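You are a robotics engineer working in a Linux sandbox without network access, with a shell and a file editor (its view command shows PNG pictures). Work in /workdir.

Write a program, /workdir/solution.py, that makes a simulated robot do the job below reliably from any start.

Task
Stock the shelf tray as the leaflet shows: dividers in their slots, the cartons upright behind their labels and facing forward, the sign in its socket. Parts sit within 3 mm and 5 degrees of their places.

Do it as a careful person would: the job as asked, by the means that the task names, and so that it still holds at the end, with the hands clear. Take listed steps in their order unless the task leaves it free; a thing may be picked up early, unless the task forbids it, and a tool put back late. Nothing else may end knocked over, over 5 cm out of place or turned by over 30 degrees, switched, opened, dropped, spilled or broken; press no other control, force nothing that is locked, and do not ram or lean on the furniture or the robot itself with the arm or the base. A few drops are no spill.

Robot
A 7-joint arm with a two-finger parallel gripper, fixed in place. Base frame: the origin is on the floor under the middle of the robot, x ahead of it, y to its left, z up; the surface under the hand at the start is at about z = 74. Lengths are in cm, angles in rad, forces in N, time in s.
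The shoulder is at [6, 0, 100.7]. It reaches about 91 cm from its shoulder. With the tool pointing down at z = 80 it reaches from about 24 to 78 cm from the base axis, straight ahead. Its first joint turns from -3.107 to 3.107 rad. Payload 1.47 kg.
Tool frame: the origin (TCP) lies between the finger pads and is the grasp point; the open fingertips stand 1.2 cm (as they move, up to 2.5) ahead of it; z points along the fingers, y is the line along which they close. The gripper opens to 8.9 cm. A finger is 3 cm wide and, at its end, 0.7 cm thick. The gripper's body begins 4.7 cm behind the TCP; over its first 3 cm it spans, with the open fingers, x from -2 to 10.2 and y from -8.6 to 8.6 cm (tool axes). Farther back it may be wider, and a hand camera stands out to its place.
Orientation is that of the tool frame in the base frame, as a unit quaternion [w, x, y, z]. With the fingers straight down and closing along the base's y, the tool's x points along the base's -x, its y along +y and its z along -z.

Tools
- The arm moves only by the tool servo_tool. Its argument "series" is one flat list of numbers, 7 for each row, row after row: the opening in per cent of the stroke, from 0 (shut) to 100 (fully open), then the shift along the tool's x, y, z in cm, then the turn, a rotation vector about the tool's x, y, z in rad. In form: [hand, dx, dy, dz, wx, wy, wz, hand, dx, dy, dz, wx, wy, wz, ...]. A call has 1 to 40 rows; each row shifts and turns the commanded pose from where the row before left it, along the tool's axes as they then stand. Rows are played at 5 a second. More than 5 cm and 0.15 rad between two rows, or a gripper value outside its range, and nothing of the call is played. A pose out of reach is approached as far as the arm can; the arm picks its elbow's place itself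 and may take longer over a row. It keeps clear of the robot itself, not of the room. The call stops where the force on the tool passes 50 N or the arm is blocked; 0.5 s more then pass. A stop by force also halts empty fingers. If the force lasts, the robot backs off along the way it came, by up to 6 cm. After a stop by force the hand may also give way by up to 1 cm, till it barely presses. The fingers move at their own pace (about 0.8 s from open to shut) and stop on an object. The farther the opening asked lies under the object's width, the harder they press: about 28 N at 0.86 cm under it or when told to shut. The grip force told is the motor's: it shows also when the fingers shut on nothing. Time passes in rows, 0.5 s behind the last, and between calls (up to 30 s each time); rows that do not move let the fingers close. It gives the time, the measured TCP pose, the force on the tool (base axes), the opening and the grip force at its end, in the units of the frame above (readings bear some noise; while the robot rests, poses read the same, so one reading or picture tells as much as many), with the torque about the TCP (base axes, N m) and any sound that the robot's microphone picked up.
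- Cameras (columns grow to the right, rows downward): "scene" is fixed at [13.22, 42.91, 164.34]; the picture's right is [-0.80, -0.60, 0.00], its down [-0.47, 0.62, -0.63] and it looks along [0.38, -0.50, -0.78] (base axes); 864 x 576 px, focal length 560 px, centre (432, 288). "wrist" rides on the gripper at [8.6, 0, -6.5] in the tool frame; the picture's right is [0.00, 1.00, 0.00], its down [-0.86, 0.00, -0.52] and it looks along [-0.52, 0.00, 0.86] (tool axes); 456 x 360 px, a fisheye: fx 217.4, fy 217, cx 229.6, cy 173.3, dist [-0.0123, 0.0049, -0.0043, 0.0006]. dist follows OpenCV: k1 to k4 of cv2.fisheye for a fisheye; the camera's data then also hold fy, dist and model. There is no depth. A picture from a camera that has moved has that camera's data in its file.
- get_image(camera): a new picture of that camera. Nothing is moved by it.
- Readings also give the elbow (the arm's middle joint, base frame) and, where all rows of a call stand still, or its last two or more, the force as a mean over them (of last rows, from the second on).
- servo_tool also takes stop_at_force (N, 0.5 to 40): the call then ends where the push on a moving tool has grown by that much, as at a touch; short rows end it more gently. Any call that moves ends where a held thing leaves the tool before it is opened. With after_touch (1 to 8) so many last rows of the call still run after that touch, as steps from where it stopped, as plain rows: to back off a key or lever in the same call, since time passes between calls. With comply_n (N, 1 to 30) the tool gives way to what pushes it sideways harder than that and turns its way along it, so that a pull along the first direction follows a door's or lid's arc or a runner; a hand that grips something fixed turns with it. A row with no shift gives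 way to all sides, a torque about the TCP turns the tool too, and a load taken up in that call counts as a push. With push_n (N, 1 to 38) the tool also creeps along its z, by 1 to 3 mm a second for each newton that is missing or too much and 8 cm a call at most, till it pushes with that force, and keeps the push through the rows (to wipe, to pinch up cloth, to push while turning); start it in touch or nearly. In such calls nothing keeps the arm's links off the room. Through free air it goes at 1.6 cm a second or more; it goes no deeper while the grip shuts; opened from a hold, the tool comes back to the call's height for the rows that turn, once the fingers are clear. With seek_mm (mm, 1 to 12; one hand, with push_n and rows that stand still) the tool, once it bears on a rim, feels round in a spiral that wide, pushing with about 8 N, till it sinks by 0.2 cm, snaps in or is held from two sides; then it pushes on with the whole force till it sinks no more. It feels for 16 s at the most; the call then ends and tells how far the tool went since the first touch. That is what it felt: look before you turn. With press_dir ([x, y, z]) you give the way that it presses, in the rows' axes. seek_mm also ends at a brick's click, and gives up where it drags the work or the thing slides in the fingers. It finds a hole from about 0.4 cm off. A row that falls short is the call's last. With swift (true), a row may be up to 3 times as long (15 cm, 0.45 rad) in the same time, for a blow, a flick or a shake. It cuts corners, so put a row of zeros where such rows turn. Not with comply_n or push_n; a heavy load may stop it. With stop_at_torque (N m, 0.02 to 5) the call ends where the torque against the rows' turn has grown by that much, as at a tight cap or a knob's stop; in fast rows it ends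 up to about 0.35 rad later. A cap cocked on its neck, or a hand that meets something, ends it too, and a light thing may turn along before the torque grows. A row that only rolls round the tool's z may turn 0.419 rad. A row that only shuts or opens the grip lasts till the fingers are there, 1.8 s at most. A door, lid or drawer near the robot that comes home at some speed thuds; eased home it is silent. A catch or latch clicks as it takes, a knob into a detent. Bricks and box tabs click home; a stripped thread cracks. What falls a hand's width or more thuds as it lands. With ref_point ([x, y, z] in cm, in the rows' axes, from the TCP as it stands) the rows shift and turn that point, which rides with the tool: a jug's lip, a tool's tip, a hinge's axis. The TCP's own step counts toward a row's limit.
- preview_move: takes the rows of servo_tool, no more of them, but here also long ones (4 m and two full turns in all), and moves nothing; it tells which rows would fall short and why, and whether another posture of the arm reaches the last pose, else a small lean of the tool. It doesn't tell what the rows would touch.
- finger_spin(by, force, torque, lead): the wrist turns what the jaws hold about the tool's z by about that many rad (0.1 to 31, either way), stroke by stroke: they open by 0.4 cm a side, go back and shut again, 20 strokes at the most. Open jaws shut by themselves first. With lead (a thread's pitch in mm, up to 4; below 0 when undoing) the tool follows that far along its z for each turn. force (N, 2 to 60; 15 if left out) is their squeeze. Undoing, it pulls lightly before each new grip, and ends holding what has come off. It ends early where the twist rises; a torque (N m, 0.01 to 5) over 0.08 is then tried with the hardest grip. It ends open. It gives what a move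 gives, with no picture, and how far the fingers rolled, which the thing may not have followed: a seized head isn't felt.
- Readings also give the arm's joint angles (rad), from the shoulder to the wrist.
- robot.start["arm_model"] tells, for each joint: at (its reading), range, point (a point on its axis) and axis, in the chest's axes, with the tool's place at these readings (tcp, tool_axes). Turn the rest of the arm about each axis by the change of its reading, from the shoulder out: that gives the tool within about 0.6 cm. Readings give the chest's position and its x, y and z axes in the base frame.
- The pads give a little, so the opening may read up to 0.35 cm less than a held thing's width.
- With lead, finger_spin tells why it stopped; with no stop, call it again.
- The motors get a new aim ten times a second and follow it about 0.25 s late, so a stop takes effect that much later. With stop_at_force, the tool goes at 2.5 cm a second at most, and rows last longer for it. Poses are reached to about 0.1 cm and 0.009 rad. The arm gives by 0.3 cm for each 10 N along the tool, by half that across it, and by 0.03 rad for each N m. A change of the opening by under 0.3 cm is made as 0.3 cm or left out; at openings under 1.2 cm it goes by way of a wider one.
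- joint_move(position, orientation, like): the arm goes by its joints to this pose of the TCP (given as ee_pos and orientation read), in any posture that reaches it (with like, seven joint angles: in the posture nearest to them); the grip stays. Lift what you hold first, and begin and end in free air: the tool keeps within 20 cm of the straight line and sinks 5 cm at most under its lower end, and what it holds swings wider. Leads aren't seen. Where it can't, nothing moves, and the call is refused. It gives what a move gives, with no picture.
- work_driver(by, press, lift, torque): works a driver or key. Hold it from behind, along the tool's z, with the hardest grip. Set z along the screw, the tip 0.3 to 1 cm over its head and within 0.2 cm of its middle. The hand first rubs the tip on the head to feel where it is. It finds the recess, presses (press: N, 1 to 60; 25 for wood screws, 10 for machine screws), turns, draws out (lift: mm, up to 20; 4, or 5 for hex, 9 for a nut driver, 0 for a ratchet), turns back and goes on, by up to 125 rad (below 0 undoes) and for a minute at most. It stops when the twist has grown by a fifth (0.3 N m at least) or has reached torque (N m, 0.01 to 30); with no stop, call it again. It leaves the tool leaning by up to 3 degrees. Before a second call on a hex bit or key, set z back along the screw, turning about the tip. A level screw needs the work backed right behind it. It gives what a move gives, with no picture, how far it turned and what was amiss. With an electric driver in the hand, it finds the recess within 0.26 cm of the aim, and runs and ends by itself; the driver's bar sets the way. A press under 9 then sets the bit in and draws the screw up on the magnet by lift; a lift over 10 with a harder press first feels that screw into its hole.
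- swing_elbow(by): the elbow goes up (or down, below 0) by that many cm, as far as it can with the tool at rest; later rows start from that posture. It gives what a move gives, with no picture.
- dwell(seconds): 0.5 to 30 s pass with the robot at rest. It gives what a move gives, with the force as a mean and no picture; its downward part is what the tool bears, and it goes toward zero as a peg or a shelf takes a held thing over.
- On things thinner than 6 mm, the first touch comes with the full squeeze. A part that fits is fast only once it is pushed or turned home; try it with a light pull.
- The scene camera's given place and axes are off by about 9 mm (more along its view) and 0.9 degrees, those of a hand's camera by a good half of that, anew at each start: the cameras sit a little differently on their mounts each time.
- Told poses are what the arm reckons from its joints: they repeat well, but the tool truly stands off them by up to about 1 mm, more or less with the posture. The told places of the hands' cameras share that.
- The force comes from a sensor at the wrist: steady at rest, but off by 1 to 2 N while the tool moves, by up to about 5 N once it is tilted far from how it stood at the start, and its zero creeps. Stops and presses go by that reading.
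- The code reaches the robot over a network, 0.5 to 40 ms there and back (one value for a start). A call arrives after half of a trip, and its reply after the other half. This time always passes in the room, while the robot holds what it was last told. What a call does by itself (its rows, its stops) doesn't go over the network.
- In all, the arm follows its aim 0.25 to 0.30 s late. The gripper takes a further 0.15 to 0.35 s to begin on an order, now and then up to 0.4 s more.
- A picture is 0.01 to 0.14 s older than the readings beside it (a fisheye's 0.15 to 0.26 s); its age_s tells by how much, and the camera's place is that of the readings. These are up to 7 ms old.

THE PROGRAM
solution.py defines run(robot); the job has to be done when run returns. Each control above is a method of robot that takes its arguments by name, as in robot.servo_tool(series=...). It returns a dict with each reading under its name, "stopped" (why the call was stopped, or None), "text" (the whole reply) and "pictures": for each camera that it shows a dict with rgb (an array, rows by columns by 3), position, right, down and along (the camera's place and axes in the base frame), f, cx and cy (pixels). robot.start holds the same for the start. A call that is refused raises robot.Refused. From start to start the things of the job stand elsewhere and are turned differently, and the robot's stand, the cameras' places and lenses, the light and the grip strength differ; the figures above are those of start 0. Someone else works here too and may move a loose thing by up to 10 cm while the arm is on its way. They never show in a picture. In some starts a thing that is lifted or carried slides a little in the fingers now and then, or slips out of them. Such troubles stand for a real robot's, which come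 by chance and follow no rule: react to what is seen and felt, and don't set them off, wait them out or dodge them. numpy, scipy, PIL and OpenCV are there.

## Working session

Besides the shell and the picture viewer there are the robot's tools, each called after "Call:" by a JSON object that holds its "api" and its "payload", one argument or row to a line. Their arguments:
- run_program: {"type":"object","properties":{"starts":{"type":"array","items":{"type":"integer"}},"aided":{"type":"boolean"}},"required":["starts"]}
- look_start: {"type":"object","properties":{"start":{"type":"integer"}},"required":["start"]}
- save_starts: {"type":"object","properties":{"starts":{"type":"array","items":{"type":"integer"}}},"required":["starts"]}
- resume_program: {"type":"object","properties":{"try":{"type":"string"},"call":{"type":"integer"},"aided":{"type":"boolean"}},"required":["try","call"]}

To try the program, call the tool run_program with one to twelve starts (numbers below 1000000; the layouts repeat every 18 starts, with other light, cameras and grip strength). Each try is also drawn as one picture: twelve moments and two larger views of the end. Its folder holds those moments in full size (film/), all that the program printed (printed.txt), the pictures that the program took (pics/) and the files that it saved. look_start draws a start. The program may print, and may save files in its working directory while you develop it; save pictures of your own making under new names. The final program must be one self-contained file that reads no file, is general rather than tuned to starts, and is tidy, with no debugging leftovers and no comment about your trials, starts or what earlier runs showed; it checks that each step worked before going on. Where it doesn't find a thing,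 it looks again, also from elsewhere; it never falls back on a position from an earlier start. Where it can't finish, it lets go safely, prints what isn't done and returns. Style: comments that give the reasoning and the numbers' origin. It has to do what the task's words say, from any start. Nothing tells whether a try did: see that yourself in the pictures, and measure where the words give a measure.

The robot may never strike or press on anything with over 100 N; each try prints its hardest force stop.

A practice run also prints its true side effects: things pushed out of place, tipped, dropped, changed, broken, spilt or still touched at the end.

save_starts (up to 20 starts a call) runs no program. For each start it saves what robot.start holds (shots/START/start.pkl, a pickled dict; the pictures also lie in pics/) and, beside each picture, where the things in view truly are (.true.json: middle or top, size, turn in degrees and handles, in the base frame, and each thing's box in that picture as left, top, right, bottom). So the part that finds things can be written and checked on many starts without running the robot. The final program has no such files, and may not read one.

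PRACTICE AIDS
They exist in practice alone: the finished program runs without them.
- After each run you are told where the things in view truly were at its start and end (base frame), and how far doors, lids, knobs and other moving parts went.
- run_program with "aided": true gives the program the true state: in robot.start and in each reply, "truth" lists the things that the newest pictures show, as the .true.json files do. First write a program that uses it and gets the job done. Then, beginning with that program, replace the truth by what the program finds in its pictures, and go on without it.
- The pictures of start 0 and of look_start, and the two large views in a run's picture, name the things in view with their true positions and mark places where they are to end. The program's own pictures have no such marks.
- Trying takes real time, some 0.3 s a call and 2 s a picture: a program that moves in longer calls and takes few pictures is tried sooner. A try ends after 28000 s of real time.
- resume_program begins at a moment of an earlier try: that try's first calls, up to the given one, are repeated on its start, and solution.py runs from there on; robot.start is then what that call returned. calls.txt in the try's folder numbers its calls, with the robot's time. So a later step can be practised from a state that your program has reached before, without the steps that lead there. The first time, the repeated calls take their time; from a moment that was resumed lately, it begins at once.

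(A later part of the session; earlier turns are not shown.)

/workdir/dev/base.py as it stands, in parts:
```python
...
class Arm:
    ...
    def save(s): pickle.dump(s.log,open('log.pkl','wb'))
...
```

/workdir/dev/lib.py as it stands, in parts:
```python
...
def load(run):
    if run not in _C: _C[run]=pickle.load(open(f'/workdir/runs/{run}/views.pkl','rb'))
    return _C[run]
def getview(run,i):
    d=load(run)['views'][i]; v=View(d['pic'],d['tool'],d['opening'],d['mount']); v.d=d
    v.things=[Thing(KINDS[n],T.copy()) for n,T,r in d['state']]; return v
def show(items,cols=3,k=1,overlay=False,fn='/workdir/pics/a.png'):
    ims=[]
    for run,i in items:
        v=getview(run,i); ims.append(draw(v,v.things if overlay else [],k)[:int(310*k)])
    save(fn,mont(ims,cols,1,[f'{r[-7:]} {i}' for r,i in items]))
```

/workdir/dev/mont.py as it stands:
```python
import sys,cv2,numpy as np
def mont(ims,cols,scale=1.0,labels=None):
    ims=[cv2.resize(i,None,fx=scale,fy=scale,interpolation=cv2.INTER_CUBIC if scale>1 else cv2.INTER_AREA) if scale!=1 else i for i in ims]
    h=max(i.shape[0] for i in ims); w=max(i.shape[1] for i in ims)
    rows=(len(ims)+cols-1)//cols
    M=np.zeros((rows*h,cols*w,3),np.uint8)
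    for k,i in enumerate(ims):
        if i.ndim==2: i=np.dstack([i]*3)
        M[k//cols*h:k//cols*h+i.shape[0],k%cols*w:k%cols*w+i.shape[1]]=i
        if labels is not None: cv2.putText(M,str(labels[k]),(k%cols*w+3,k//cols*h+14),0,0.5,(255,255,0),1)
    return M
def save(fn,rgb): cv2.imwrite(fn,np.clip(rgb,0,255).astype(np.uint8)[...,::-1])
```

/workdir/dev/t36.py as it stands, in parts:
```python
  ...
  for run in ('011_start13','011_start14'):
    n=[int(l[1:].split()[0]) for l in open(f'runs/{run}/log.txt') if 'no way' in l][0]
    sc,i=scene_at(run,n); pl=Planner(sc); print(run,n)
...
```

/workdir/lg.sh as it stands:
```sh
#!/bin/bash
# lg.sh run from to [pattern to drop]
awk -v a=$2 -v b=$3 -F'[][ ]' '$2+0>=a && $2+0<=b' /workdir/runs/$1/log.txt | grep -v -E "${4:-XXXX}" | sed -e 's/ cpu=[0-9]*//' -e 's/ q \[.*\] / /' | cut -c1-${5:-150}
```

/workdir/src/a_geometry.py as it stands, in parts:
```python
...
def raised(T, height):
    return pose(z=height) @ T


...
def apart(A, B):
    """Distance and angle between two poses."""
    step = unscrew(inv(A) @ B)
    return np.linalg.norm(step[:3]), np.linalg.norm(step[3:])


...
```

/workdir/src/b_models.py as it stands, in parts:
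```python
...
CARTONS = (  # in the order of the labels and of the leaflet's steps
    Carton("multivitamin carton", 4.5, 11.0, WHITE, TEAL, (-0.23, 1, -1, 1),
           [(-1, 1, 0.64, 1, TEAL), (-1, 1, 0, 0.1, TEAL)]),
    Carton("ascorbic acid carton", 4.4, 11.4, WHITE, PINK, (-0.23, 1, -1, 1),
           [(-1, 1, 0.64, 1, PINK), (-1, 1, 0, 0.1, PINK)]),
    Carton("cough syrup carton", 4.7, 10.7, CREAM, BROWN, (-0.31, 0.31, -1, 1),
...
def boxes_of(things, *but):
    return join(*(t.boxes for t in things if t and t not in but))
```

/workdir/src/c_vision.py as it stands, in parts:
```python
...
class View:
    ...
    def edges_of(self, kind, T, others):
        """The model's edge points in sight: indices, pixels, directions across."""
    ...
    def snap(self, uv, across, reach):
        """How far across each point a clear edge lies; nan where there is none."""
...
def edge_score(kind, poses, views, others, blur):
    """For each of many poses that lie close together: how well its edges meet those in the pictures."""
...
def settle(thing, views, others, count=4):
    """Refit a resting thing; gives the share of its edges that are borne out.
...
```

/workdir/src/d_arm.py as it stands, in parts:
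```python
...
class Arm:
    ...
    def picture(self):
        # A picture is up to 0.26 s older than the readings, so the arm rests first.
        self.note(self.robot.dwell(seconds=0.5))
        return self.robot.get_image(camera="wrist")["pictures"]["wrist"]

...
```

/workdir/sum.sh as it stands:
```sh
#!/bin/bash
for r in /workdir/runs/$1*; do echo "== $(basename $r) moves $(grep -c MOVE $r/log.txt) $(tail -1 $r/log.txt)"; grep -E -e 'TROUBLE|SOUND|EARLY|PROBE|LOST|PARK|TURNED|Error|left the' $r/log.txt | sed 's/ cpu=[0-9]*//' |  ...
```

Call:
{"api": "run_program", "payload": {
  "starts": [7,9,12,13,14,15],
  "aided": true
}}

```text
start 7: the program ran to its end; ended at 961 s after 525 calls; force stops 0; side effects: none; picture: runs/012_start7/film.png
truly, at the start (base frame, cm): shelf divider middle [40.3, 28.1, 77.0], turned -87.0 degrees; shelf divider middle [36.5, 34.2, 77.0], turned -76.0 degrees; shelf divider middle [36.3, 41.9, 77.0], turned -104.0 degrees; shelf divider middle [37.1, -8.9, 77.0], turned -100.0 degrees; shelf divider middle [38.4, -17.4, 77.0], turned -90.0 degrees; multivitamin carton middle [59.3, -13.5, 79.5], turned -111.0 degrees; multivitamin carton middle [50.8, 33.2, 79.5], turned -83.0 degrees; multivitamin carton middle [60.1, 54.9, 79.5], turned -73.0 degrees; ascorbic acid carton middle [49.1, 54.9, 79.7], turned -40.0 degrees; ascorbic acid carton middle [59.5, -21.9, 79.7], turned 18.0 degrees; ascorbic acid carton middle [51.7, -13.0, 79.7], turned -108.0 degrees; cough syrup carton middle [52.5, 39.9, 79.3], turned 1.0 degrees; cough syrup carton middle [63.5, -29.2, 79.3], turned -77.0 degrees; cough syrup carton middle [48.9, -34.4, 79.3], turned -156.0 degrees; allergy syrup carton middle [55.4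, 46.6, 79.3], turned -94.0 degrees; allergy syrup carton middle [50.8, -20.7, 79.3], turned -88.0 degrees
truly, at the end (base frame, cm): shelf divider middle [50.9, 22.8, 77.6], turned 90.0 degrees; shelf divider middle [50.9, 16.4, 77.6], turned -90.0 degrees; shelf divider middle [51.0, 3.6, 77.6], turned -90.0 degrees; shelf divider middle [51.0, 10.0, 77.6], turned -90.0 degrees; shelf divider middle [51.0, -2.8, 77.6], turned 90.0 degrees; multivitamin carton middle [56.1, 19.8, 80.1], turned -90.0 degrees; multivitamin carton middle [46.0, 19.5, 80.1], turned -90.0 degrees; multivitamin carton middle [51.0, 19.7, 80.1], turned -89.0 degrees; ascorbic acid carton middle [50.9, 13.3, 80.3], turned -90.0 degrees; ascorbic acid carton middle [56.0, 13.4, 80.3], turned -90.0 degrees; ascorbic acid carton middle [46.0, 13.2, 80.3], turned -90.0 degrees; cough syrup carton middle [51.0, 6.9, 79.9], turned -90.0 degrees; cough syrup carton middle [46.1, 6.8, 79.9], turned -90.0 degrees; cough syrup carton middle [56.0, 6.9, 79.9], turned -90.0 degrees; allergy syrup carton middle [51.0, 0.5, 79.9], turned -90.0 degrees; allergy syrup carton middle [46.1, 0.4, 79.9], turned -89.0 degrees

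start 9: the program ran to its end; ended at 1025 s after 540 calls; force stops 0; side effects: none; picture: runs/012_start9/film.png
truly, at the start (base frame, cm): shelf divider middle [40.9, 25.1, 77.0], turned -102.0 degrees; shelf divider middle [44.8, 31.0, 77.0], turned -93.0 degrees; shelf divider middle [39.8, 38.8, 77.0], turned -66.0 degrees; shelf divider middle [41.2, -17.1, 77.0], turned -83.0 degrees; shelf divider middle [43.5, -21.1, 77.0], turned -91.0 degrees; multivitamin carton middle [64.2, -18.9, 79.5], turned 87.0 degrees; multivitamin carton middle [57.4, 26.6, 79.5], turned -85.0 degrees; multivitamin carton middle [69.1, 48.3, 79.5], turned -50.0 degrees; ascorbic acid carton middle [55.3, 47.9, 79.7], turned -93.0 degrees; ascorbic acid carton middle [70.8, -26.7, 79.7], turned -6.0 degrees; ascorbic acid carton middle [58.1, -16.1, 79.7], turned -87.0 degrees; cough syrup carton middle [57.5, 36.8, 79.3], turned -31.0 degrees; cough syrup carton middle [63.0, -34.8, 79.3], turned -116.0 degrees; cough syrup carton middle [51.1, -34.6, 79.3], turned -74.0 degrees; allergy syrup carton middle [76.1, 34.6, 79.3], turned -133.0 degrees; allergy syrup carton middle [52.7, -26.8, 79.3], turned 17.0 degrees
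truly, at the end (base frame, cm): shelf divider middle [56.0, 11.3, 77.6], turned -90.0 degrees; shelf divider middle [56.0, 17.7, 77.6], turned 90.0 degrees; shelf divider middle [56.0, 5.0, 77.6], turned -90.0 degrees; shelf divider middle [55.9, -1.4, 77.6], turned 90.0 degrees; shelf divider middle [55.9, -7.9, 77.6], turned 90.0 degrees; multivitamin carton middle [50.8, 14.4, 80.1], turned -90.0 degrees; multivitamin carton middle [61.1, 14.5, 80.1], turned -90.0 degrees; multivitamin carton middle [56.1, 14.5, 80.1], turned -90.0 degrees; ascorbic acid carton middle [56.1, 8.1, 80.3], turned -90.0 degrees; ascorbic acid carton middle [51.0, 7.9, 80.3], turned -90.0 degrees; ascorbic acid carton middle [60.9, 8.1, 80.3], turned -90.0 degrees; cough syrup carton middle [51.0, 1.6, 79.9], turned -90.0 degrees; cough syrup carton middle [61.0, 1.7, 79.9], turned -90.0 degrees; cough syrup carton middle [56.1, 1.6, 79.9], turned -90.0 degrees; allergy syrup carton middle [55.9, -4.7, 79.9], turned -90.0 degrees; allergy syrup carton middle [61.0, -4.6, 79.9], turned -90.0 degrees

start 12: the program ran to its end; ended at 1103 s after 612 calls; force stops 0; side effects: none; picture: runs/012_start12/film.png
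truly, at the start (base frame, cm): shelf divider middle [37.8, 25.5, 77.0], turned -101.0 degrees; shelf divider middle [38.5, 31.1, 77.0], turned -91.0 degrees; shelf divider middle [38.5, 35.7, 77.0], turned -90.0 degrees; shelf divider middle [38.8, -16.2, 77.0], turned -103.0 degrees; shelf divider middle [38.6, -21.7, 77.0], turned -89.0 degrees; multivitamin carton middle [59.9, -17.8, 79.5], turned 88.0 degrees; multivitamin carton middle [51.2, 31.6, 79.5], turned -86.0 degrees; multivitamin carton middle [70.9, 44.7, 79.5], turned -57.0 degrees; ascorbic acid carton middle [58.7, 44.6, 79.7], turned -54.0 degrees; ascorbic acid carton middle [59.2, -29.0, 79.7], turned -6.0 degrees; ascorbic acid carton middle [51.7, -14.7, 79.7], turned -110.0 degrees; cough syrup carton middle [44.1, 40.9, 79.3], turned 12.0 degrees; cough syrup carton middle [70.5, -30.3, 79.3], turned -108.0 degrees; cough syrup carton middle [48.6, -39.2, 79.3], turned 8.0 degrees; allergy syrup carton middle [67.5, 34.5, 79.3], turned -116.0 degrees; allergy syrup carton middle [49.5, -30.5, 79.3], turned -97.0 degrees
truly, at the end (base frame, cm): shelf divider middle [51.0, 17.8, 77.6], turned -90.0 degrees; shelf divider middle [51.0, 5.0, 77.6], turned 90.0 degrees; shelf divider middle [51.1, 11.4, 77.6], turned 90.0 degrees; shelf divider middle [50.9, -1.4, 77.6], turned 90.0 degrees; shelf divider middle [51.1, -7.8, 77.6], turned 90.0 degrees; multivitamin carton middle [46.0, 14.5, 80.1], turned -89.0 degrees; multivitamin carton middle [56.0, 14.6, 80.1], turned -89.0 degrees; multivitamin carton middle [51.0, 14.5, 80.1], turned -90.0 degrees; ascorbic acid carton middle [51.1, 8.2, 80.3], turned -90.0 degrees; ascorbic acid carton middle [56.1, 8.2, 80.3], turned -90.0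 degrees; ascorbic acid carton middle [46.2, 8.1, 80.3], turned -90.0 degrees; cough syrup carton middle [56.1, 1.8, 79.9], turned -90.0 degrees; cough syrup carton middle [51.1, 1.7, 79.9], turned -90.0 degrees; cough syrup carton middle [46.3, 1.9, 79.9], turned -90.0 degrees; allergy syrup carton middle [51.2, -4.6, 79.9], turned -90.0 degrees; allergy syrup carton middle [56.2, -4.7, 79.9], turned -90.0 degrees

start 13: the program ran to its end; ended at 148 s after 69 calls; force stops 0; side effects: st divider is still touched; picture: runs/012_start13/film.png
truly, at the start (base frame, cm): shelf divider middle [39.2, 18.9, 77.0], turned -78.0 degrees; shelf divider middle [36.3, 25.5, 77.0], turned -94.0 degrees; shelf divider middle [36.9, 32.0, 77.0], turned -80.0 degrees; shelf divider middle [42.3, -18.0, 77.0], turned -91.0 degrees; shelf divider middle [35.7, -25.9, 77.0], turned -73.0 degrees; multivitamin carton middle [59.4, -21.0, 79.5], turned 109.0 degrees; multivitamin carton middle [52.9, 21.7, 79.5], turned -86.0 degrees; multivitamin carton middle [72.4, 37.5, 79.5], turned -7.0 degrees; ascorbic acid carton middle [48.6, 39.3, 79.7], turned -51.0 degrees; ascorbic acid carton middle [67.5, -31.4, 79.7], turned -9.0 degrees; ascorbic acid carton middle [51.7, -23.8, 79.7], turned -100.0 degrees; cough syrup carton middle [51.6, 29.2, 79.3], turned -5.0 degrees; cough syrup carton middle [66.5, -40.9, 79.3], turned -74.0 degrees; cough syrup carton middle [51.7, -41.7, 79.3], turned -161.0 degrees; allergy syrup carton middle [57.1, 36.8, 79.3], turned -135.0 degrees; allergy syrup carton middle [53.5, -33.6, 79.3], turned -112.0 degrees
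truly, at the end (base frame, cm): shelf divider middle [39.2, 19.0, 77.0], turned -78.0 degrees; shelf divider middle [36.3, 25.5, 77.0], turned -94.0 degrees; shelf divider middle [36.9, 32.0, 77.0], turned -80.0 degrees; shelf divider middle [42.3, -18.0, 77.0], turned -91.0 degrees; shelf divider middle [35.7, -25.9, 77.0], turned -73.0 degrees; multivitamin carton middle [59.4, -21.0, 79.5], turned 109.0 degrees; multivitamin carton middle [52.9, 21.7, 79.5], turned -86.0 degrees; multivitamin carton middle [72.4, 37.5, 79.5], turned -7.0 degrees; ascorbic acid carton middle [48.6, 39.3, 79.7], turned -51.0 degrees; ascorbic acid carton middle [67.5, -31.4, 79.7], turned -9.0 degrees; ascorbic acid carton middle [51.7, -23.8, 79.7], turned -100.0 degrees; cough syrup carton middle [51.6, 29.2, 79.3], turned -5.0 degrees; cough syrup carton middle [66.5, -40.9, 79.3], turned -74.0 degrees; cough syrup carton middle [51.7, -41.7, 79.3], turned -161.0 degrees; allergy syrup carton middle [57.1, 36.8, 79.3], turned -135.0 degrees; allergy syrup carton middle [53.5, -33.6, 79.3], turned -112.0 degrees
row 10 steps farther than a row can; nothing moved
Not done: 5 x divider not in place.
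Not done: 3 x multivitamin carton not in place.
Not done: 3 x ascorbic acid carton not in place.
Not done: 3 x cough syrup carton not in place.
Not done: 3 x allergy syrup carton not in place.
Not done: 1 x sign not in place.

start 14: the program ran to its end; ended at 1133 s after 616 calls; force stops 0; side effects: none; picture: runs/012_start14/film.png
truly, at the start (base frame, cm): shelf divider middle [40.4, 7.7, 77.0], turned -89.0 degrees; shelf divider middle [36.9, 12.6, 77.0], turned -94.0 degrees; shelf divider middle [38.7, 25.6, 77.0], turned -110.0 degrees; shelf divider middle [36.4, -28.8, 77.0], turned -82.0 degrees; shelf divider middle [36.5, -33.9, 77.0], turned -97.0 degrees; multivitamin carton middle [60.1, -29.4, 79.5], turned 106.0 degrees; multivitamin carton middle [53.1, 9.9, 79.5], turned -81.0 degrees; multivitamin carton middle [73.6, 27.1, 79.5], turned -76.0 degrees; ascorbic acid carton middle [38.1, 33.6, 79.7], turned -43.0 degrees; ascorbic acid carton middle [69.8, -39.8, 79.7], turned 27.0 degrees; ascorbic acid carton middle [52.5, -31.5, 79.7], turned -86.0 degrees; cough syrup carton middle [52.8, 21.3, 79.3], turned 23.0 degrees; cough syrup carton middle [68.7, -49.8, 79.3], turned -101.0 degrees; cough syrup carton middle [54.2, -50.2, 79.3], turned 160.0 degrees; allergy syrup carton middle [67.0, 14.5, 79.3], turned -96.0 degrees; allergy syrup carton middle [46.0, -42.1, 79.3], turned -121.0 degrees
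truly, at the end (base frame, cm): shelf divider middle [50.9, 2.8, 77.6], turned -90.0 degrees; shelf divider middle [50.9, -10.0, 77.6], turned 90.0 degrees; shelf divider middle [51.0, -16.5, 77.6], turned 90.0 degrees; shelf divider middle [50.9, -22.9, 77.6], turned 90.0 degrees; shelf divider middle [50.9, -3.6, 77.6], turned 90.0 degrees; multivitamin carton middle [45.9, -0.6, 80.1], turned -90.0 degrees; multivitamin carton middle [56.0, -0.5, 80.1], turned -89.0 degrees; multivitamin carton middle [51.0, -0.5, 80.1], turned -89.0 degrees; ascorbic acid carton middle [55.9, -7.0, 80.3], turned -89.0 degrees; ascorbic acid carton middle [51.0, -6.9, 80.3], turned -90.0 degrees; ascorbic acid carton middle [45.9, -6.8, 80.3], turned -90.0 degrees; cough syrup carton middle [55.9, -13.2, 79.9], turned -90.0 degrees; cough syrup carton middle [51.0, -13.3, 79.9], turned -89.0 degrees; cough syrup carton middle [45.9, -13.3, 79.9], turned -90.0 degrees; allergy syrup carton middle [46.1, -19.8, 79.9], turned -90.0 degrees; allergy syrup carton middle [56.0, -19.6, 79.9], turned -90.0 degrees
the cough syrup carton is not where it was

start 15: the program ran to its end; ended at 1495 s after 841 calls; force stops 0; side effects: none; picture: runs/012_start15/film.png
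truly, at the start (base frame, cm): shelf divider middle [36.5, 14.0, 77.0], turned -77.0 degrees; shelf divider middle [40.8, 21.8, 77.0], turned -93.0 degrees; shelf divider middle [38.1, 30.2, 77.0], turned -97.0 degrees; shelf divider middle [35.9, -26.3, 77.0], turned -91.0 degrees; shelf divider middle [35.5, -33.1, 77.0], turned -85.0 degrees; multivitamin carton middle [59.9, -27.3, 79.5], turned 75.0 degrees; multivitamin carton middle [52.8, 14.4, 79.5], turned -85.0 degrees; multivitamin carton middle [67.4, 37.1, 79.5], turned -60.0 degrees; ascorbic acid carton middle [52.7, 34.3, 79.7], turned -41.0 degrees; ascorbic acid carton middle [67.9, -33.9, 79.7], turned -25.0 degrees; ascorbic acid carton middle [51.3, -26.0, 79.7], turned -90.0 degrees; cough syrup carton middle [53.2, 24.2, 79.3], turned 6.0 degrees; cough syrup carton middle [68.4, -44.8, 79.3], turned -82.0 degrees; cough syrup carton middle [60.1, -43.8, 79.3], turned -162.0 degrees; allergy syrup carton middle [66.4, 25.2, 79.3], turned -116.0 degrees; allergy syrup carton middle [49.7, -37.6, 79.3], turned -103.0 degrees
truly, at the end (base frame, cm): shelf divider middle [51.0, -17.8, 77.6], turned -90.0 degrees; shelf divider middle [50.9, -5.0, 77.6], turned 90.0 degrees; shelf divider middle [51.1, -11.4, 77.6], turned -90.0 degrees; shelf divider middle [51.0, 1.4, 77.6], turned -90.0 degrees; shelf divider middle [50.9, 7.8, 77.6], turned -90.0 degrees; multivitamin carton middle [50.8, 4.7, 80.1], turned -90.0 degrees; multivitamin carton middle [56.0, 4.8, 80.1], turned -90.0 degrees; multivitamin carton middle [45.9, 4.7, 80.1], turned -90.0 degrees; ascorbic acid carton middle [56.0, -1.9, 80.3], turned -90.0 degrees; ascorbic acid carton middle [51.0, -1.7, 80.3], turned -90.0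 degrees; ascorbic acid carton middle [46.0, -1.8, 80.3], turned -90.0 degrees; cough syrup carton middle [55.9, -8.2, 79.9], turned -90.0 degrees; cough syrup carton middle [51.0, -8.1, 79.9], turned -90.0 degrees; cough syrup carton middle [46.0, -8.1, 79.9], turned -90.0 degrees; allergy syrup carton middle [46.0, -14.6, 79.9], turned -90.0 degrees; allergy syrup carton middle [50.0, -32.6, 79.3], turned -60.0 degrees
the cough syrup carton is not where it was
the cough syrup carton is not where it was
the cough syrup carton is not where it was
the arm stopped: stopped in row 10: the held thing left the tool; the commanded pose is now the measured one
the arm stopped: fell short
the arm stopped: fell short
the arm stopped: fell short
the arm stopped: fell short
the arm stopped: fell short
the arm stopped: fell short
the arm stopped: fell short
the arm stopped: fell short
the arm stopped: fell short
Not done: 1 x allergy syrup carton not in place.
```

```bash
cd /workdir && ./sum.sh 012 14; tail -4 runs/012_start13/log.txt | cut -c1-220
```

```text
== 012_start12 moves 20 [612 t=1103 cpu=58] END
[100 t=203]   EARLY False [-0.05 -0.02  2.48] ['0.41', '0.88'] err[-0.13 -0.   -0.02  0.34]
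[102 t=206]   PROBE [0.3 0.1 3.8] [  1. -32.   2.] -> [-1.   -0.02  0.  ]
[133 t=260]   EARLY False [-0.13 -0.03  2.49] ['0.41', '0.86'] err[ 0.09  0.01 -0.01  0.69]
[135 t=263]   PROBE [-0.8 -0.3  4.7] [  3. -36.  -1.] -> [-0.99 -0.11  0.  ]
[140 t=267]   EARLY False [0.2  0.04 2.45] ['0.47', '0.93'] err[-0.11 -0.05 -0.05  0.23]
[142 t=269]   PROBE [0.  0.  0.1] [1. 0. 0.] -> [-0.01 -1.    0.  ]
[147 t=274]   EARLY False [-0.    0.12  2.5 ] ['0.37', '0.90'] err[ 0.06  0.05 -0.    0.11]
[149 t=276]   PROBE [-3.7  0.1  6.9] [  3.  -6. -11.] -> [-1.    0.03  0.  ]
[155 t=282]   EARLY False [0.33 0.12 2.37] ['0.30', '0.94'] err[-0.14  0.06 -0.03  0.34]
[157 t=284]   PROBE [-0.6  2.9  0.7] [ 13.   8. -19.] -> [-0.2   0.98  0.  ]
[182 t=335]   EARLY False [-0.05  0.08  2.54] ['0.36', '0.94'] err[-0.16  0.01  0.04  0.48]
[184 t=337]   PROBE [-0.8 -0.2  4.1] [ -2. -26.  -2.] -> [-1.    0.03  0.  ]
[190 t=342]   EARLY False [-0.01 -0.04  2.55] ['0.49', '0.90'] err[ 0.02  0.03 -0.05 -0.53]
[192 t=345]   PROBE [-1.1  0.   5.1] [  2. -33.   1.] -> [-1.   -0.05  0.  ]
== 012_start13 moves 1 [68 t=148 cpu=41] END
== 012_start14 moves 22 [616 t=1133 cpu=72] END
[123 t=249]   EARLY False [ 0.03 -0.1   2.16] ['0.41', '0.82'] err[-0.04  0.1  -0.14  0.47]
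[125 t=252]   PROBE [0.8 2.6 0.8] [ 13.  11. -18.] -> [0.29 0.96 0.  ]
[131 t=257]   EARLY False [-0.06 -0.16  2.37] ['0.46', '0.89'] err[-0.05  0.08 -0.03  0.68]
[133 t=259]   PROBE [ 0.  -0.9  0.3] [ -2.   4. -11.] -> [ 0. -1.  0.]
[137 t=263]   EARLY False [-0.04  0.02  2.41] ['0.44', '0.90'] err[-0.07  0.09 -0.09  0.57]
[139 t=265]   PROBE [-0.2  1.9  4. ] [  9.  31. -16.] -> [-0.1   0.99  0.  ]
[355 t=678]   print 0.98 0.0 TURNED
[399 t=763] TROUBLE the cough syrup carton is not where it was ['0.50']
== 012_start15 moves 25 [841 t=1494 cpu=107] END
[78 t=161]   EARLY False [ 0.01 -0.01  2.34] ['0.25', '0.87'] err[-0.09  0.    0.04  0.23]
[80 t=163]   PROBE [-0.6 -2.1 -0.4] [-15.   6. -10.] -> [-0.27 -0.96  0.  ]
[122 t=249]   EARLY False [ 0.03 -0.1   2.23] ['0.42', '0.20'] err[-0.1  -0.08 -0.07  0.  ]
[124 t=251]   PROBE [ 0.5 -3.3  0. ] [-11.   9. -19.] -> [ 0.15 -0.99  0.  ]
[294 t=566] MOVE ascorbic acid carton (67.93,-33.66,74.00 y66.0 l0.0) -> PARK(60.00,-27.50,74.00 y90.0 l0.0) cost 0.18 open 6.6 grasp (0.00,0.20,10.62 y-90.0 l12.0)
[363 t=682] TROUBLE the cough syrup carton is not where it was ['0.48']
[413 t=761] TROUBLE the cough syrup carton is not where it was ['0.50']
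[463 t=842]   print 0.93 0.0 TURNED
[478 t=874]   print 0.97 0.0 TURNED
[507 t=928] TROUBLE the cough syrup carton is not where it was ['0.47']
[631 t=1140]    servo 20  [49.61, -37.46, 98.52] f [-0.6, 0.3, 0.2] g 3.72 0.0 q [-3.   -0.65  1.94  1.51  0.61  1.4  -0.85] stopped in row 10: the held thing left the tool; the commanded pose is 
[631 t=1140] TROUBLE the arm stopped: stopped in row 10: the held thing left the tool; the commanded pose is now the measured one ['0.81']
[631 t=1140] LOST allergy syrup carton (49.75,-37.49,88.51 y-13.2 l0.5)
[693 t=1239] MOVE allergy syrup carton (46.66,-35.68,76.33 y69.9 l89.9) -> PARK(50.00,-32.50,74.00 y30.0 l0.0) cost 6.13 open 6.8 grasp (0.80,0.00,9.46 y-0.0 l60.0)
== 012_start7 moves 18 [525 t=961 cpu=58] END
[80 t=175]   EARLY False [-0.06  0.05  2.3 ] ['0.42', '0.82'] err[ 0.07 -0.07  0.   -0.12]
[82 t=177]   PROBE [-0.7 -2.5  1.1] [-11.  -6. -10.] -> [-0.27 -0.96  0.  ]
[173 t=332]   EARLY False [-0.06  0.12  2.26] ['0.52', '0.94'] err[-0.03 -0.06  0.06  0.1 ]
[175 t=334]   PROBE [ 0.1 -3.4  1.1] [-12. -11. -23.] -> [ 0.03 -1.    0.  ]
[316 t=600]   print 0.96 0.0 TURNED
[352 t=669]   print 0.96 0.0 TURNED
[366 t=699]   EARLY False [-0.01 -0.02 10.71] ['0.45', '0.79'] err[ 0.18 -0.03 -0.04  0.34]
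[368 t=702]   PROBE [-0.3 -0.4  4.9] [ 7. 15.  0.] -> [ 0.72 -0.69  0.  ]
[458 t=873]   EARLY False [-0.08  0.18  1.49] ['0.59', '0.71'] 
[460 t=875]   PROBE [-0.8 -1.7  4.8] [-23.   3.  -2.] -> [-0.95 -0.32  0.  ]
[468 t=882]   EARLY False [0.08 0.24 1.47] ['0.60', '0.75'] 
[470 t=884]   PROBE [ 0.9 -1.4  5.3] [-8. -2.  0.] -> [ 0.66 -0.75  0.  ]
== 012_start9 moves 20 [540 t=1025 cpu=61] END
[80 t=173]   EARLY False [-0.05 -0.08  3.79] ['0.52', '0.62'] err[ 0.07 -0.01  1.59  0.  ]
[82 t=175]   PROBE [2.1 1.6 0.5] [ 14. -11.  -4.] -> [0.8  0.61 0.  ]
[89 t=184]   EARLY True [-0.16 -0.07  1.74] ['0.78', '0.50'] err[-0.03 -0.07  1.64 -0.  ]
[306 t=607]   print 0.93 0.0 TURNED
[429 t=830] MOVE allergy syrup carton (76.06,34.57,74.00 y-43.2 l0.0) -> PARK(60.00,30.00,74.00 y-90.0 l0.0) cost 0.70 open 6.8 grasp (-0.00,-0.37,9.84 y90.0 l24.0)
[66 t=142 cpu=41]    servo 3  [39.27, 19.04, 83.47] f [-0.4, 0.4, 0.4] g 3.4 0.0 q [ 0.27 -0.06  0.25  2.54  0.02  0.67  0.28]  
[67 t=147 cpu=41]    servo 21 F [39.28, 19.03, 79.51] f [-0.2, 0.2, 0.5] g 3.4 0.0 q [ 0.27  0.05  0.25  2.56 -0.02  0.53  0.32]  
[68 t=148 cpu=41]    servo 1  [39.27, 19.03, 79.5] f [-0.1, 0.2, 0.5] g 1.2 19.8 q [ 0.27  0.05  0.25  2.56 -0.02  0.53  0.33]  
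[68 t=148 cpu=41] END
```

```bash
cd /workdir && ./lg.sh 012_start12 94 160 'view|settle|trayfit|print' 110 | grep -v -E "^\[(10[6-9]|11[0-9]|12[0-5]) "; echo; grep -E " q \[" runs/012_start15/log.txt | awk -F'[][ ]' '$2+0>=560 && $2+0<=720' | sed -e 's/ cpu=[0-9]*//' -e 's/ f \[.*\] g/ g/' | grep -v "servo [1-9] " | cut -c1-150 | head -50
```

```text
[94 t=195]    servo 1  [51.21, 11.43, 86.18] f [0.0, -0.2, -0.5] g 1.2 24.6  
[95 t=198]    servo 14 F [51.2, 11.44, 83.51] f [0.1, -0.1, -0.2] g 1.2 25.1  
[96 t=199]    servo 1  [51.19, 11.45, 83.58] f [0.1, -0.1, -0.3] g 1.2 24.5  
[97 t=200]    servo 1  [51.15, 11.35, 83.61] f [0.1, -0.2, -0.4] g 1.2 24.3  
[98 t=202]    servo 21 F [51.17, 11.4, 82.48] f [0.1, -0.4, 0.1] g 1.2 24.1 stopped in row 9: the force on the
[100 t=203]   EARLY False [-0.05 -0.02  2.48] ['0.41', '0.88'] err[-0.13 -0.   -0.02  0.34]
[101 t=204]    servo 3  [51.32, 11.4, 82.46] f [0.4, -0.1, 3.3] g 1.2 24.9  
[102 t=206]    servo 3  [51.15, 11.35, 83.17] f [0.1, -0.2, -0.5] g 1.2 24.3  
[102 t=206]   PROBE [0.3 0.1 3.8] [  1. -32.   2.] -> [-1.   -0.02  0.  ]
[103 t=206]    servo 1  [50.99, 11.33, 83.16] f [0.1, -0.1, -0.5] g 1.2 24.7  
[104 t=207]    servo 1  [51.06, 11.43, 83.15] f [-0.1, -0.1, -0.4] g 1.2 24.3  
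[105 t=208]    servo 1  [51.06, 11.42, 83.15] f [0.0, -0.2, -0.4] g 1.2 24.6  
[126 t=254]    servo 1  [51.17, 4.98, 83.43] f [0.3, -0.2, -0.4] g 1.2 25.2  
[127 t=255]    servo 1  [51.17, 4.98, 83.42] f [0.3, -0.3, -0.3] g 1.2 24.5  
[128 t=256]    servo 1  [51.25, 4.91, 83.4] f [0.3, -0.2, -0.3] g 1.2 25.0  
[129 t=256]    servo 1  [51.24, 4.91, 83.41] f [0.3, -0.2, -0.4] g 1.2 25.8  
[130 t=257]    servo 1  [51.14, 4.95, 83.37] f [0.1, -0.1, -0.3] g 1.2 25.5  
[131 t=259]    servo 20 F [51.32, 5.01, 82.49] f [0.7, -0.2, 0.5] g 1.2 24.8 stopped in row 8: the force on th
[133 t=260]   EARLY False [-0.13 -0.03  2.49] ['0.41', '0.86'] err[ 0.09  0.01 -0.01  0.69]
[134 t=262]    servo 3  [51.26, 4.97, 82.45] f [-0.5, -0.3, 4.3] g 1.2 24.8  
[135 t=263]    servo 3  [51.2, 4.99, 83.2] f [0.3, 0.0, -0.4] g 1.2 24.8  
[135 t=263]   PROBE [-0.8 -0.3  4.7] [  3. -36.  -1.] -> [-0.99 -0.11  0.  ]
[136 t=264]    servo 1  [50.93, 4.95, 83.16] f [0.5, -0.3, -0.3] g 1.2 24.7  
[137 t=264]    servo 1  [51.09, 4.96, 83.2] f [0.2, -0.3, -0.3] g 1.2 24.5  
[138 t=266]    servo 19 F [51.04, 4.95, 82.45] f [-0.1, -0.3, 0.2] g 1.2 25.0 stopped in row 6: the force on t
[140 t=267]   EARLY False [0.2  0.04 2.45] ['0.47', '0.93'] err[-0.11 -0.05 -0.05  0.23]
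[141 t=268]    servo 3  [51.06, 4.97, 82.16] f [0.3, -0.2, -0.3] g 1.2 24.9  
[142 t=269]    servo 3  [51.08, 4.98, 83.21] f [0.3, -0.2, -0.4] g 1.2 25.0  
[142 t=269]   PROBE [0.  0.  0.1] [1. 0. 0.] -> [-0.01 -1.    0.  ]
[143 t=270]    servo 1  [51.08, 4.81, 83.26] f [0.1, -0.1, -0.3] g 1.2 24.4  
[144 t=271]    servo 1  [51.06, 4.81, 83.26] f [0.2, -0.3, -0.3] g 1.2 25.0  
[145 t=273]    servo 19 F [51.19, 4.84, 82.5] f [-0.5, -0.4, 1.5] g 1.2 25.4 stopped in row 7: the force on th
[147 t=274]   EARLY False [-0.    0.12  2.5 ] ['0.37', '0.90'] err[ 0.06  0.05 -0.    0.11]
[148 t=275]    servo 3  [51.05, 4.86, 82.43] f [-3.4, 0.0, 6.3] g 1.2 24.5  
[149 t=276]    servo 3  [51.05, 4.86, 83.11] f [0.3, -0.1, -0.6] g 1.2 24.9  
[149 t=276]   PROBE [-3.7  0.1  6.9] [  3.  -6. -11.] -> [-1.    0.03  0.  ]
[150 t=277]    servo 1  [50.87, 4.74, 83.09] f [0.3, -0.3, -0.5] g 1.2 25.1  
[151 t=278]    servo 1  [50.83, 4.9, 83.08] f [0.2, -0.3, -0.2] g 1.2 25.5  
[152 t=279]    servo 1  [50.92, 4.84, 83.04] f [0.3, -0.2, -0.2] g 1.2 24.6  
[153 t=281]    servo 19 F [50.91, 4.86, 82.37] f [-0.4, 0.9, 0.4] g 1.2 25.0 stopped in row 7: the force on th
[155 t=282]   EARLY False [0.33 0.12 2.37] ['0.30', '0.94'] err[-0.14  0.06 -0.03  0.34]
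[156 t=283]    servo 3  [50.9, 4.91, 82.03] f [-0.4, 2.8, 0.3] g 1.2 24.3  
[157 t=284]    servo 3  [50.89, 4.81, 83.04] f [0.2, -0.1, -0.4] g 1.2 25.0  
[157 t=284]   PROBE [-0.6  2.9  0.7] [ 13.   8. -19.] -> [-0.2   0.98  0.  ]
[158 t=285]    servo 1  [50.88, 4.99, 83.04] f [0.1, -0.1, -0.4] g 1.2 24.8  
[159 t=289]    servo 18 F [50.95, 4.97, 80.0] f [-0.1, 0.3, 0.7] g 1.2 25.4 stopped in row 18: the force on th
[159 t=289]   lowered [0.29 0.01 0.  ]
[160 t=290]    servo 1  [50.95, 4.97, 79.99] f [0.2, 0.0, 0.2] g 3.4 0.1  

[560 t=1012]    servo 20 F [67.83, -44.69, 85.25] g 6.89 0.0 q [-0.61  0.92 -0.19  1.18  0.9   0.79 -1.39]  
[562 t=1019]    servo 26  [50.36, -8.11, 99.92] g 4.67 23.9 q [-0.26 -0.43  0.07  2.62  0.41  0.36 -0.53]  
[566 t=1030]    servo 39 F [50.24, -8.02, 86.92] g 4.67 24.1 q [ 0.52 -0.07 -0.54  2.57  1.57 -0.02 -1.6 ]  
[578 t=1048]    servo 25  [61.85, 17.21, 89.98] g 6.77 0.1 q [-2.11 -0.66  2.19  1.62  0.58  1.17  1.17]  
[583 t=1056]    servo 21 F [61.95, 17.3, 83.98] g 6.77 0.0 q [-2.37 -0.6   2.57  1.7   0.39  0.96  1.28]  
[585 t=1062]    servo 23  [55.87, -14.47, 98.49] g 4.61 24.9 q [-2.62 -0.23  2.25  1.8   0.2   1.2   1.13]  
[589 t=1073]    servo 39 F [55.88, -14.27, 85.18] g 4.61 24.6 q [-2.68 -0.42  2.34  1.99  0.4   0.89  1.  ]  
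[599 t=1086]    servo 19  [66.41, 25.35, 89.9] g 6.83 0.1 q [-2.32 -0.82  2.44  1.2   0.51  1.29  2.17]  
[605 t=1095]    servo 21 F [66.39, 25.35, 83.88] g 6.83 0.1 q [-2.37 -0.85  2.57  1.29  0.46  1.13  2.18]  
[607 t=1103]    servo 28  [45.84, -14.34, 98.59] g 4.61 22.2 q [-2.48  0.28  2.22  2.16 -0.24  1.17  1.42]  
[612 t=1114]    servo 39 F [45.98, -14.46, 85.3] g 4.61 22.0 q [-2.33 -0.06  1.98  2.37  0.08  0.75  1.16]  
[624 t=1128]    servo 18  [49.7, -37.48, 89.97] g 6.83 0.0 q [-3.   -0.73  2.02  1.65  0.69  1.22 -0.89]  
[629 t=1136]    servo 21 F [49.56, -37.48, 83.99] g 6.83 0.1 q [-3.02 -0.81  2.08  1.71  0.78  1.11 -0.95]  
[631 t=1140]    servo 20  [49.61, -37.46, 98.52] g 3.72 0.0 q [-3.   -0.65  1.94  1.51  0.61  1.4  -0.85] stopped in row 10: the held thing left the t
[632 t=1144]    servo 18  [44.93, -40.19, 103.01] g 3.72 0.1 q [-2.25 -0.49  1.33  2.16  0.9   0.61 -0.62]  
[666 t=1186]    servo 25  [48.93, -6.54, 95.95] g 8.84 0.1 q [-0.63 -0.02  0.54  2.06 -0.12  1.22  2.4 ]  
[669 t=1190]    servo 15  [51.84, -7.44, 96.07] g 8.84 0.0 q [-0.58 -0.07  0.48  2.15 -0.15  0.98  1.2 ]  
[672 t=1195]    servo 15  [53.6, -4.84, 96.08] g 8.84 0.0 q [-0.48 -0.09  0.36  2.2   0.07  0.85 -0.16]  
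[675 t=1200]    servo 15  [51.88, -2.34, 96.1] g 8.84 0.1 q [-0.4  -0.06  0.27  2.14  0.22  1.03 -1.46]  
[678 t=1204]    servo 15  [48.93, -3.13, 96.08] g 8.84 0.0 q [-0.36 -0.01  0.24  2.05  0.1   1.25 -2.61]  
[681 t=1219]    servo 40  [47.75, -28.16, 96.03] g 8.84 0.1 q [-0.78  0.02  0.23  2.08 -0.13  0.91  0.7 ]  
[682 t=1224]    servo 23  [47.22, -38.63, 96.01] g 8.84 0.1 q [-0.77  0.39  0.09  1.55 -0.2   1.29  2.08]  
[685 t=1229]    servo 15  [49.91, -40.11, 96.03] g 8.84 0.1 q [-0.94  0.35  0.28  1.66 -0.25  1.04  0.92]  
[688 t=1234]    servo 15  [52.26, -38.15, 96.02] g 8.84 0.0 q [-1.11  0.36  0.47  1.69 -0.11  0.97 -0.38]  
[691 t=1238]    servo 15  [51.22, -35.23, 96.04] g 8.84 0.1 q [-1.29  0.45  0.7   1.58 -0.12  1.21 -1.57]  
[695 t=1258]    servo 33  [36.18, -27.95, 83.27] g 6.77 0.1 q [-1.26 -0.04  0.73  2.66  1.56 -0.02 -1.47]  
[699 t=1266]    servo 25 F [39.02, -29.94, 77.28] g 6.77 0.0 q [-0.66  0.29  0.04  2.33  2.41 -0.02 -2.42]  
[701 t=1277]    servo 40  [49.81, -31.78, 97.58] g 4.61 25.1 q [-0.45  0.82  0.21  0.97 -0.75  2.06 -0.78]  
[702 t=1280]    servo 13  [50.91, -31.9, 88.59] g 4.61 24.8 q [-0.41  0.98  0.22  1.04 -0.88  1.97 -0.73]  
[707 t=1287]    servo 22 F [50.8, -32.0, 84.32] g 4.61 25.2 q [-0.41  1.03  0.21  1.05 -0.87  1.92 -0.67]  
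[716 t=1298]    servo 40  [55.46, -29.12, 93.66] g 6.83 0.2 q [-0.22  1.28  0.03  0.35 -0.86  2.22 -1.02]  
[717 t=1300]    servo 40  [55.23, -29.02, 97.0] g 6.83 0.1 q [-0.18  1.26 -0.17  0.32 -0.73  2.23 -1.1 ]  
[718 t=1301]    servo 40  [54.98, -28.97, 98.92] g 6.83 0.1 q [-0.16  1.19 -0.23  0.41 -0.68  2.21 -1.12]  
[719 t=1302]    servo 39  [54.84, -28.9, 100.15] g 6.83 0.0 q [-0.13  1.18 -0.34  0.41 -0.61  2.2  -1.16]  
[720 t=1304]    servo 38  [54.58, -28.85, 101.61] g 6.83 0.0 q [-0.02  1.19 -0.84  0.48 -0.23  2.14 -1.27]  
```

```bash
cd /workdir
cat > dev/t46.py <<'E'
from lib import *
ims=[]
for run,n in (('012_start14',399),('012_start15',363),('012_start15',507)):
    i=max(i for i,v in enumerate(load(run)['views']) if v['n']<=n); v=getview(run,i)
    t=min((t for t in v.things if t.kind is CARTONS[2]),key=lambda t:np.linalg.norm(t.xy-v.tool[:2,3])); o=boxes_of(v.things,t); T0=t.T
    s=settle(t,[v],o); idx,uv,ac=v.edges_of(t.kind,t.T,o); sh=v.snap(uv,ac,1.5)
    im=cv2.resize(v.picture['rgb'],None,fx=2,fy=2,interpolation=cv2.INTER_CUBIC)
    for (u,w),d in zip(((uv+.5)*2-.5).round().astype(int),sh): cv2.circle(im,(int(u),int(w)),1,(0,255,0) if abs(d)<.8 else (255,0,0) if np.isnan(d) else (0,0,255),-1)
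    c=((uv.mean(0))*2).astype(int); ims.append(im[max(c[1]-190,0):c[1]+190,max(c[0]-170,0):c[0]+170]); print(s,apart(T0,t.T),len(idx))
save('pics/a.png',mont(ims,3))
# 1-DOF height test
import re
for run in sorted(x.split('/')[-1] for x in glob.glob('/workdir/runs/012*')):
    out=[]
    for l in open(f'runs/{run}/log.txt'):
        if 'EARLY' in l:
            n=int(l[1:].split()[0]); h=float(l.split('[')[2].split(']')[0].split()[2])
            i=max(i for i,v in enumerate(load(run)['views']) if v['n']<=n); v=getview(run,i)
            t=min(v.things[2:],key=lambda t:np.linalg.norm(t.xy-v.tool[:2,3])+abs(t.T[2,3]-74.6-h))
            hs=np.arange(0,h+.1,.1); sc=edge_score(t.kind,np.array([raised(t.T,-d) for d in hs]),[v],boxes_of(v.things,t),1.5)
            out.append(f'{t.kind.name[:3]} {h:.1f}:{hs[sc.argmax()]:.1f}({sc.max():.0f},{sc[-1]:.0f})')
    print(run,*out)
E
python dev/t46.py; grep -h "settle" runs/012_start{7,9,12,14,15}/log.txt | awk '{print $5, $6}' | sort | awk '{a[$1]=a[$1]" "$2} END{for(k in a) print k, substr(a[k],1,60)}'
```

```text
0.48484848484848486 (np.float64(0.18227656272989784), np.float64(0.017594863447457355)) 66
0.48 (np.float64(0.08484942930744659), np.float64(0.02884162174957092)) 125
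0.4696969696969697 (np.float64(0.10621401986698949), np.float64(0.01852284214204778)) 66
012_start12 div 2.5:0.1(10,-1) div 2.5:0.2(9,-2) div 2.5:0.1(6,-0) div 2.5:0.2(9,2) div 2.4:0.2(9,-3) div 2.5:0.1(8,-1) div 2.5:0.2(12,-2) div 2.5:0.1(9,0) div 2.5:0.2(11,4) div 2.5:0.0(9,4) sig 1.5:0.0(9,-1) sig 1.4:0.0(3,-6)
012_start13
012_start14 div 2.2:1.1(0,-0) div 2.4:1.3(1,-1) div 2.4:0.0(1,-2)
012_start15 div 2.3:0.9(4,-3) div 2.2:1.1(4,-2)
012_start7 div 2.3:0.0(0,-6) div 2.3:0.0(-0,-7) cou 10.7:6.1(4,-6) sig 1.5:0.4(19,8) sig 1.5:0.0(23,7)
012_start9 div 3.8:3.4(5,4) div 1.7:1.6(3,1)
ascor  0.65 0.69 0.69 0.69 0.70 0.71 0.73 0.74 0.74 0.74 0.75 0.75
multi  0.60 0.67 0.67 0.68 0.72 0.73 0.74 0.77 0.77 0.79 0.79 0.79
divid  0.79 0.82 0.83 0.83 0.84 0.84 0.85 0.85 0.86 0.87 0.87 0.87
aller  0.61 0.64 0.65 0.66 0.69 0.69 0.71 0.72 0.73 0.74 0.75 0.77
cough  0.47 0.48 0.48 0.49 0.52 0.52 0.54 0.58 0.58 0.58 0.60 0.62
sign  0.77 0.79 0.80 0.84 0.84 0.86 0.87 0.89 0.95 0.96
```

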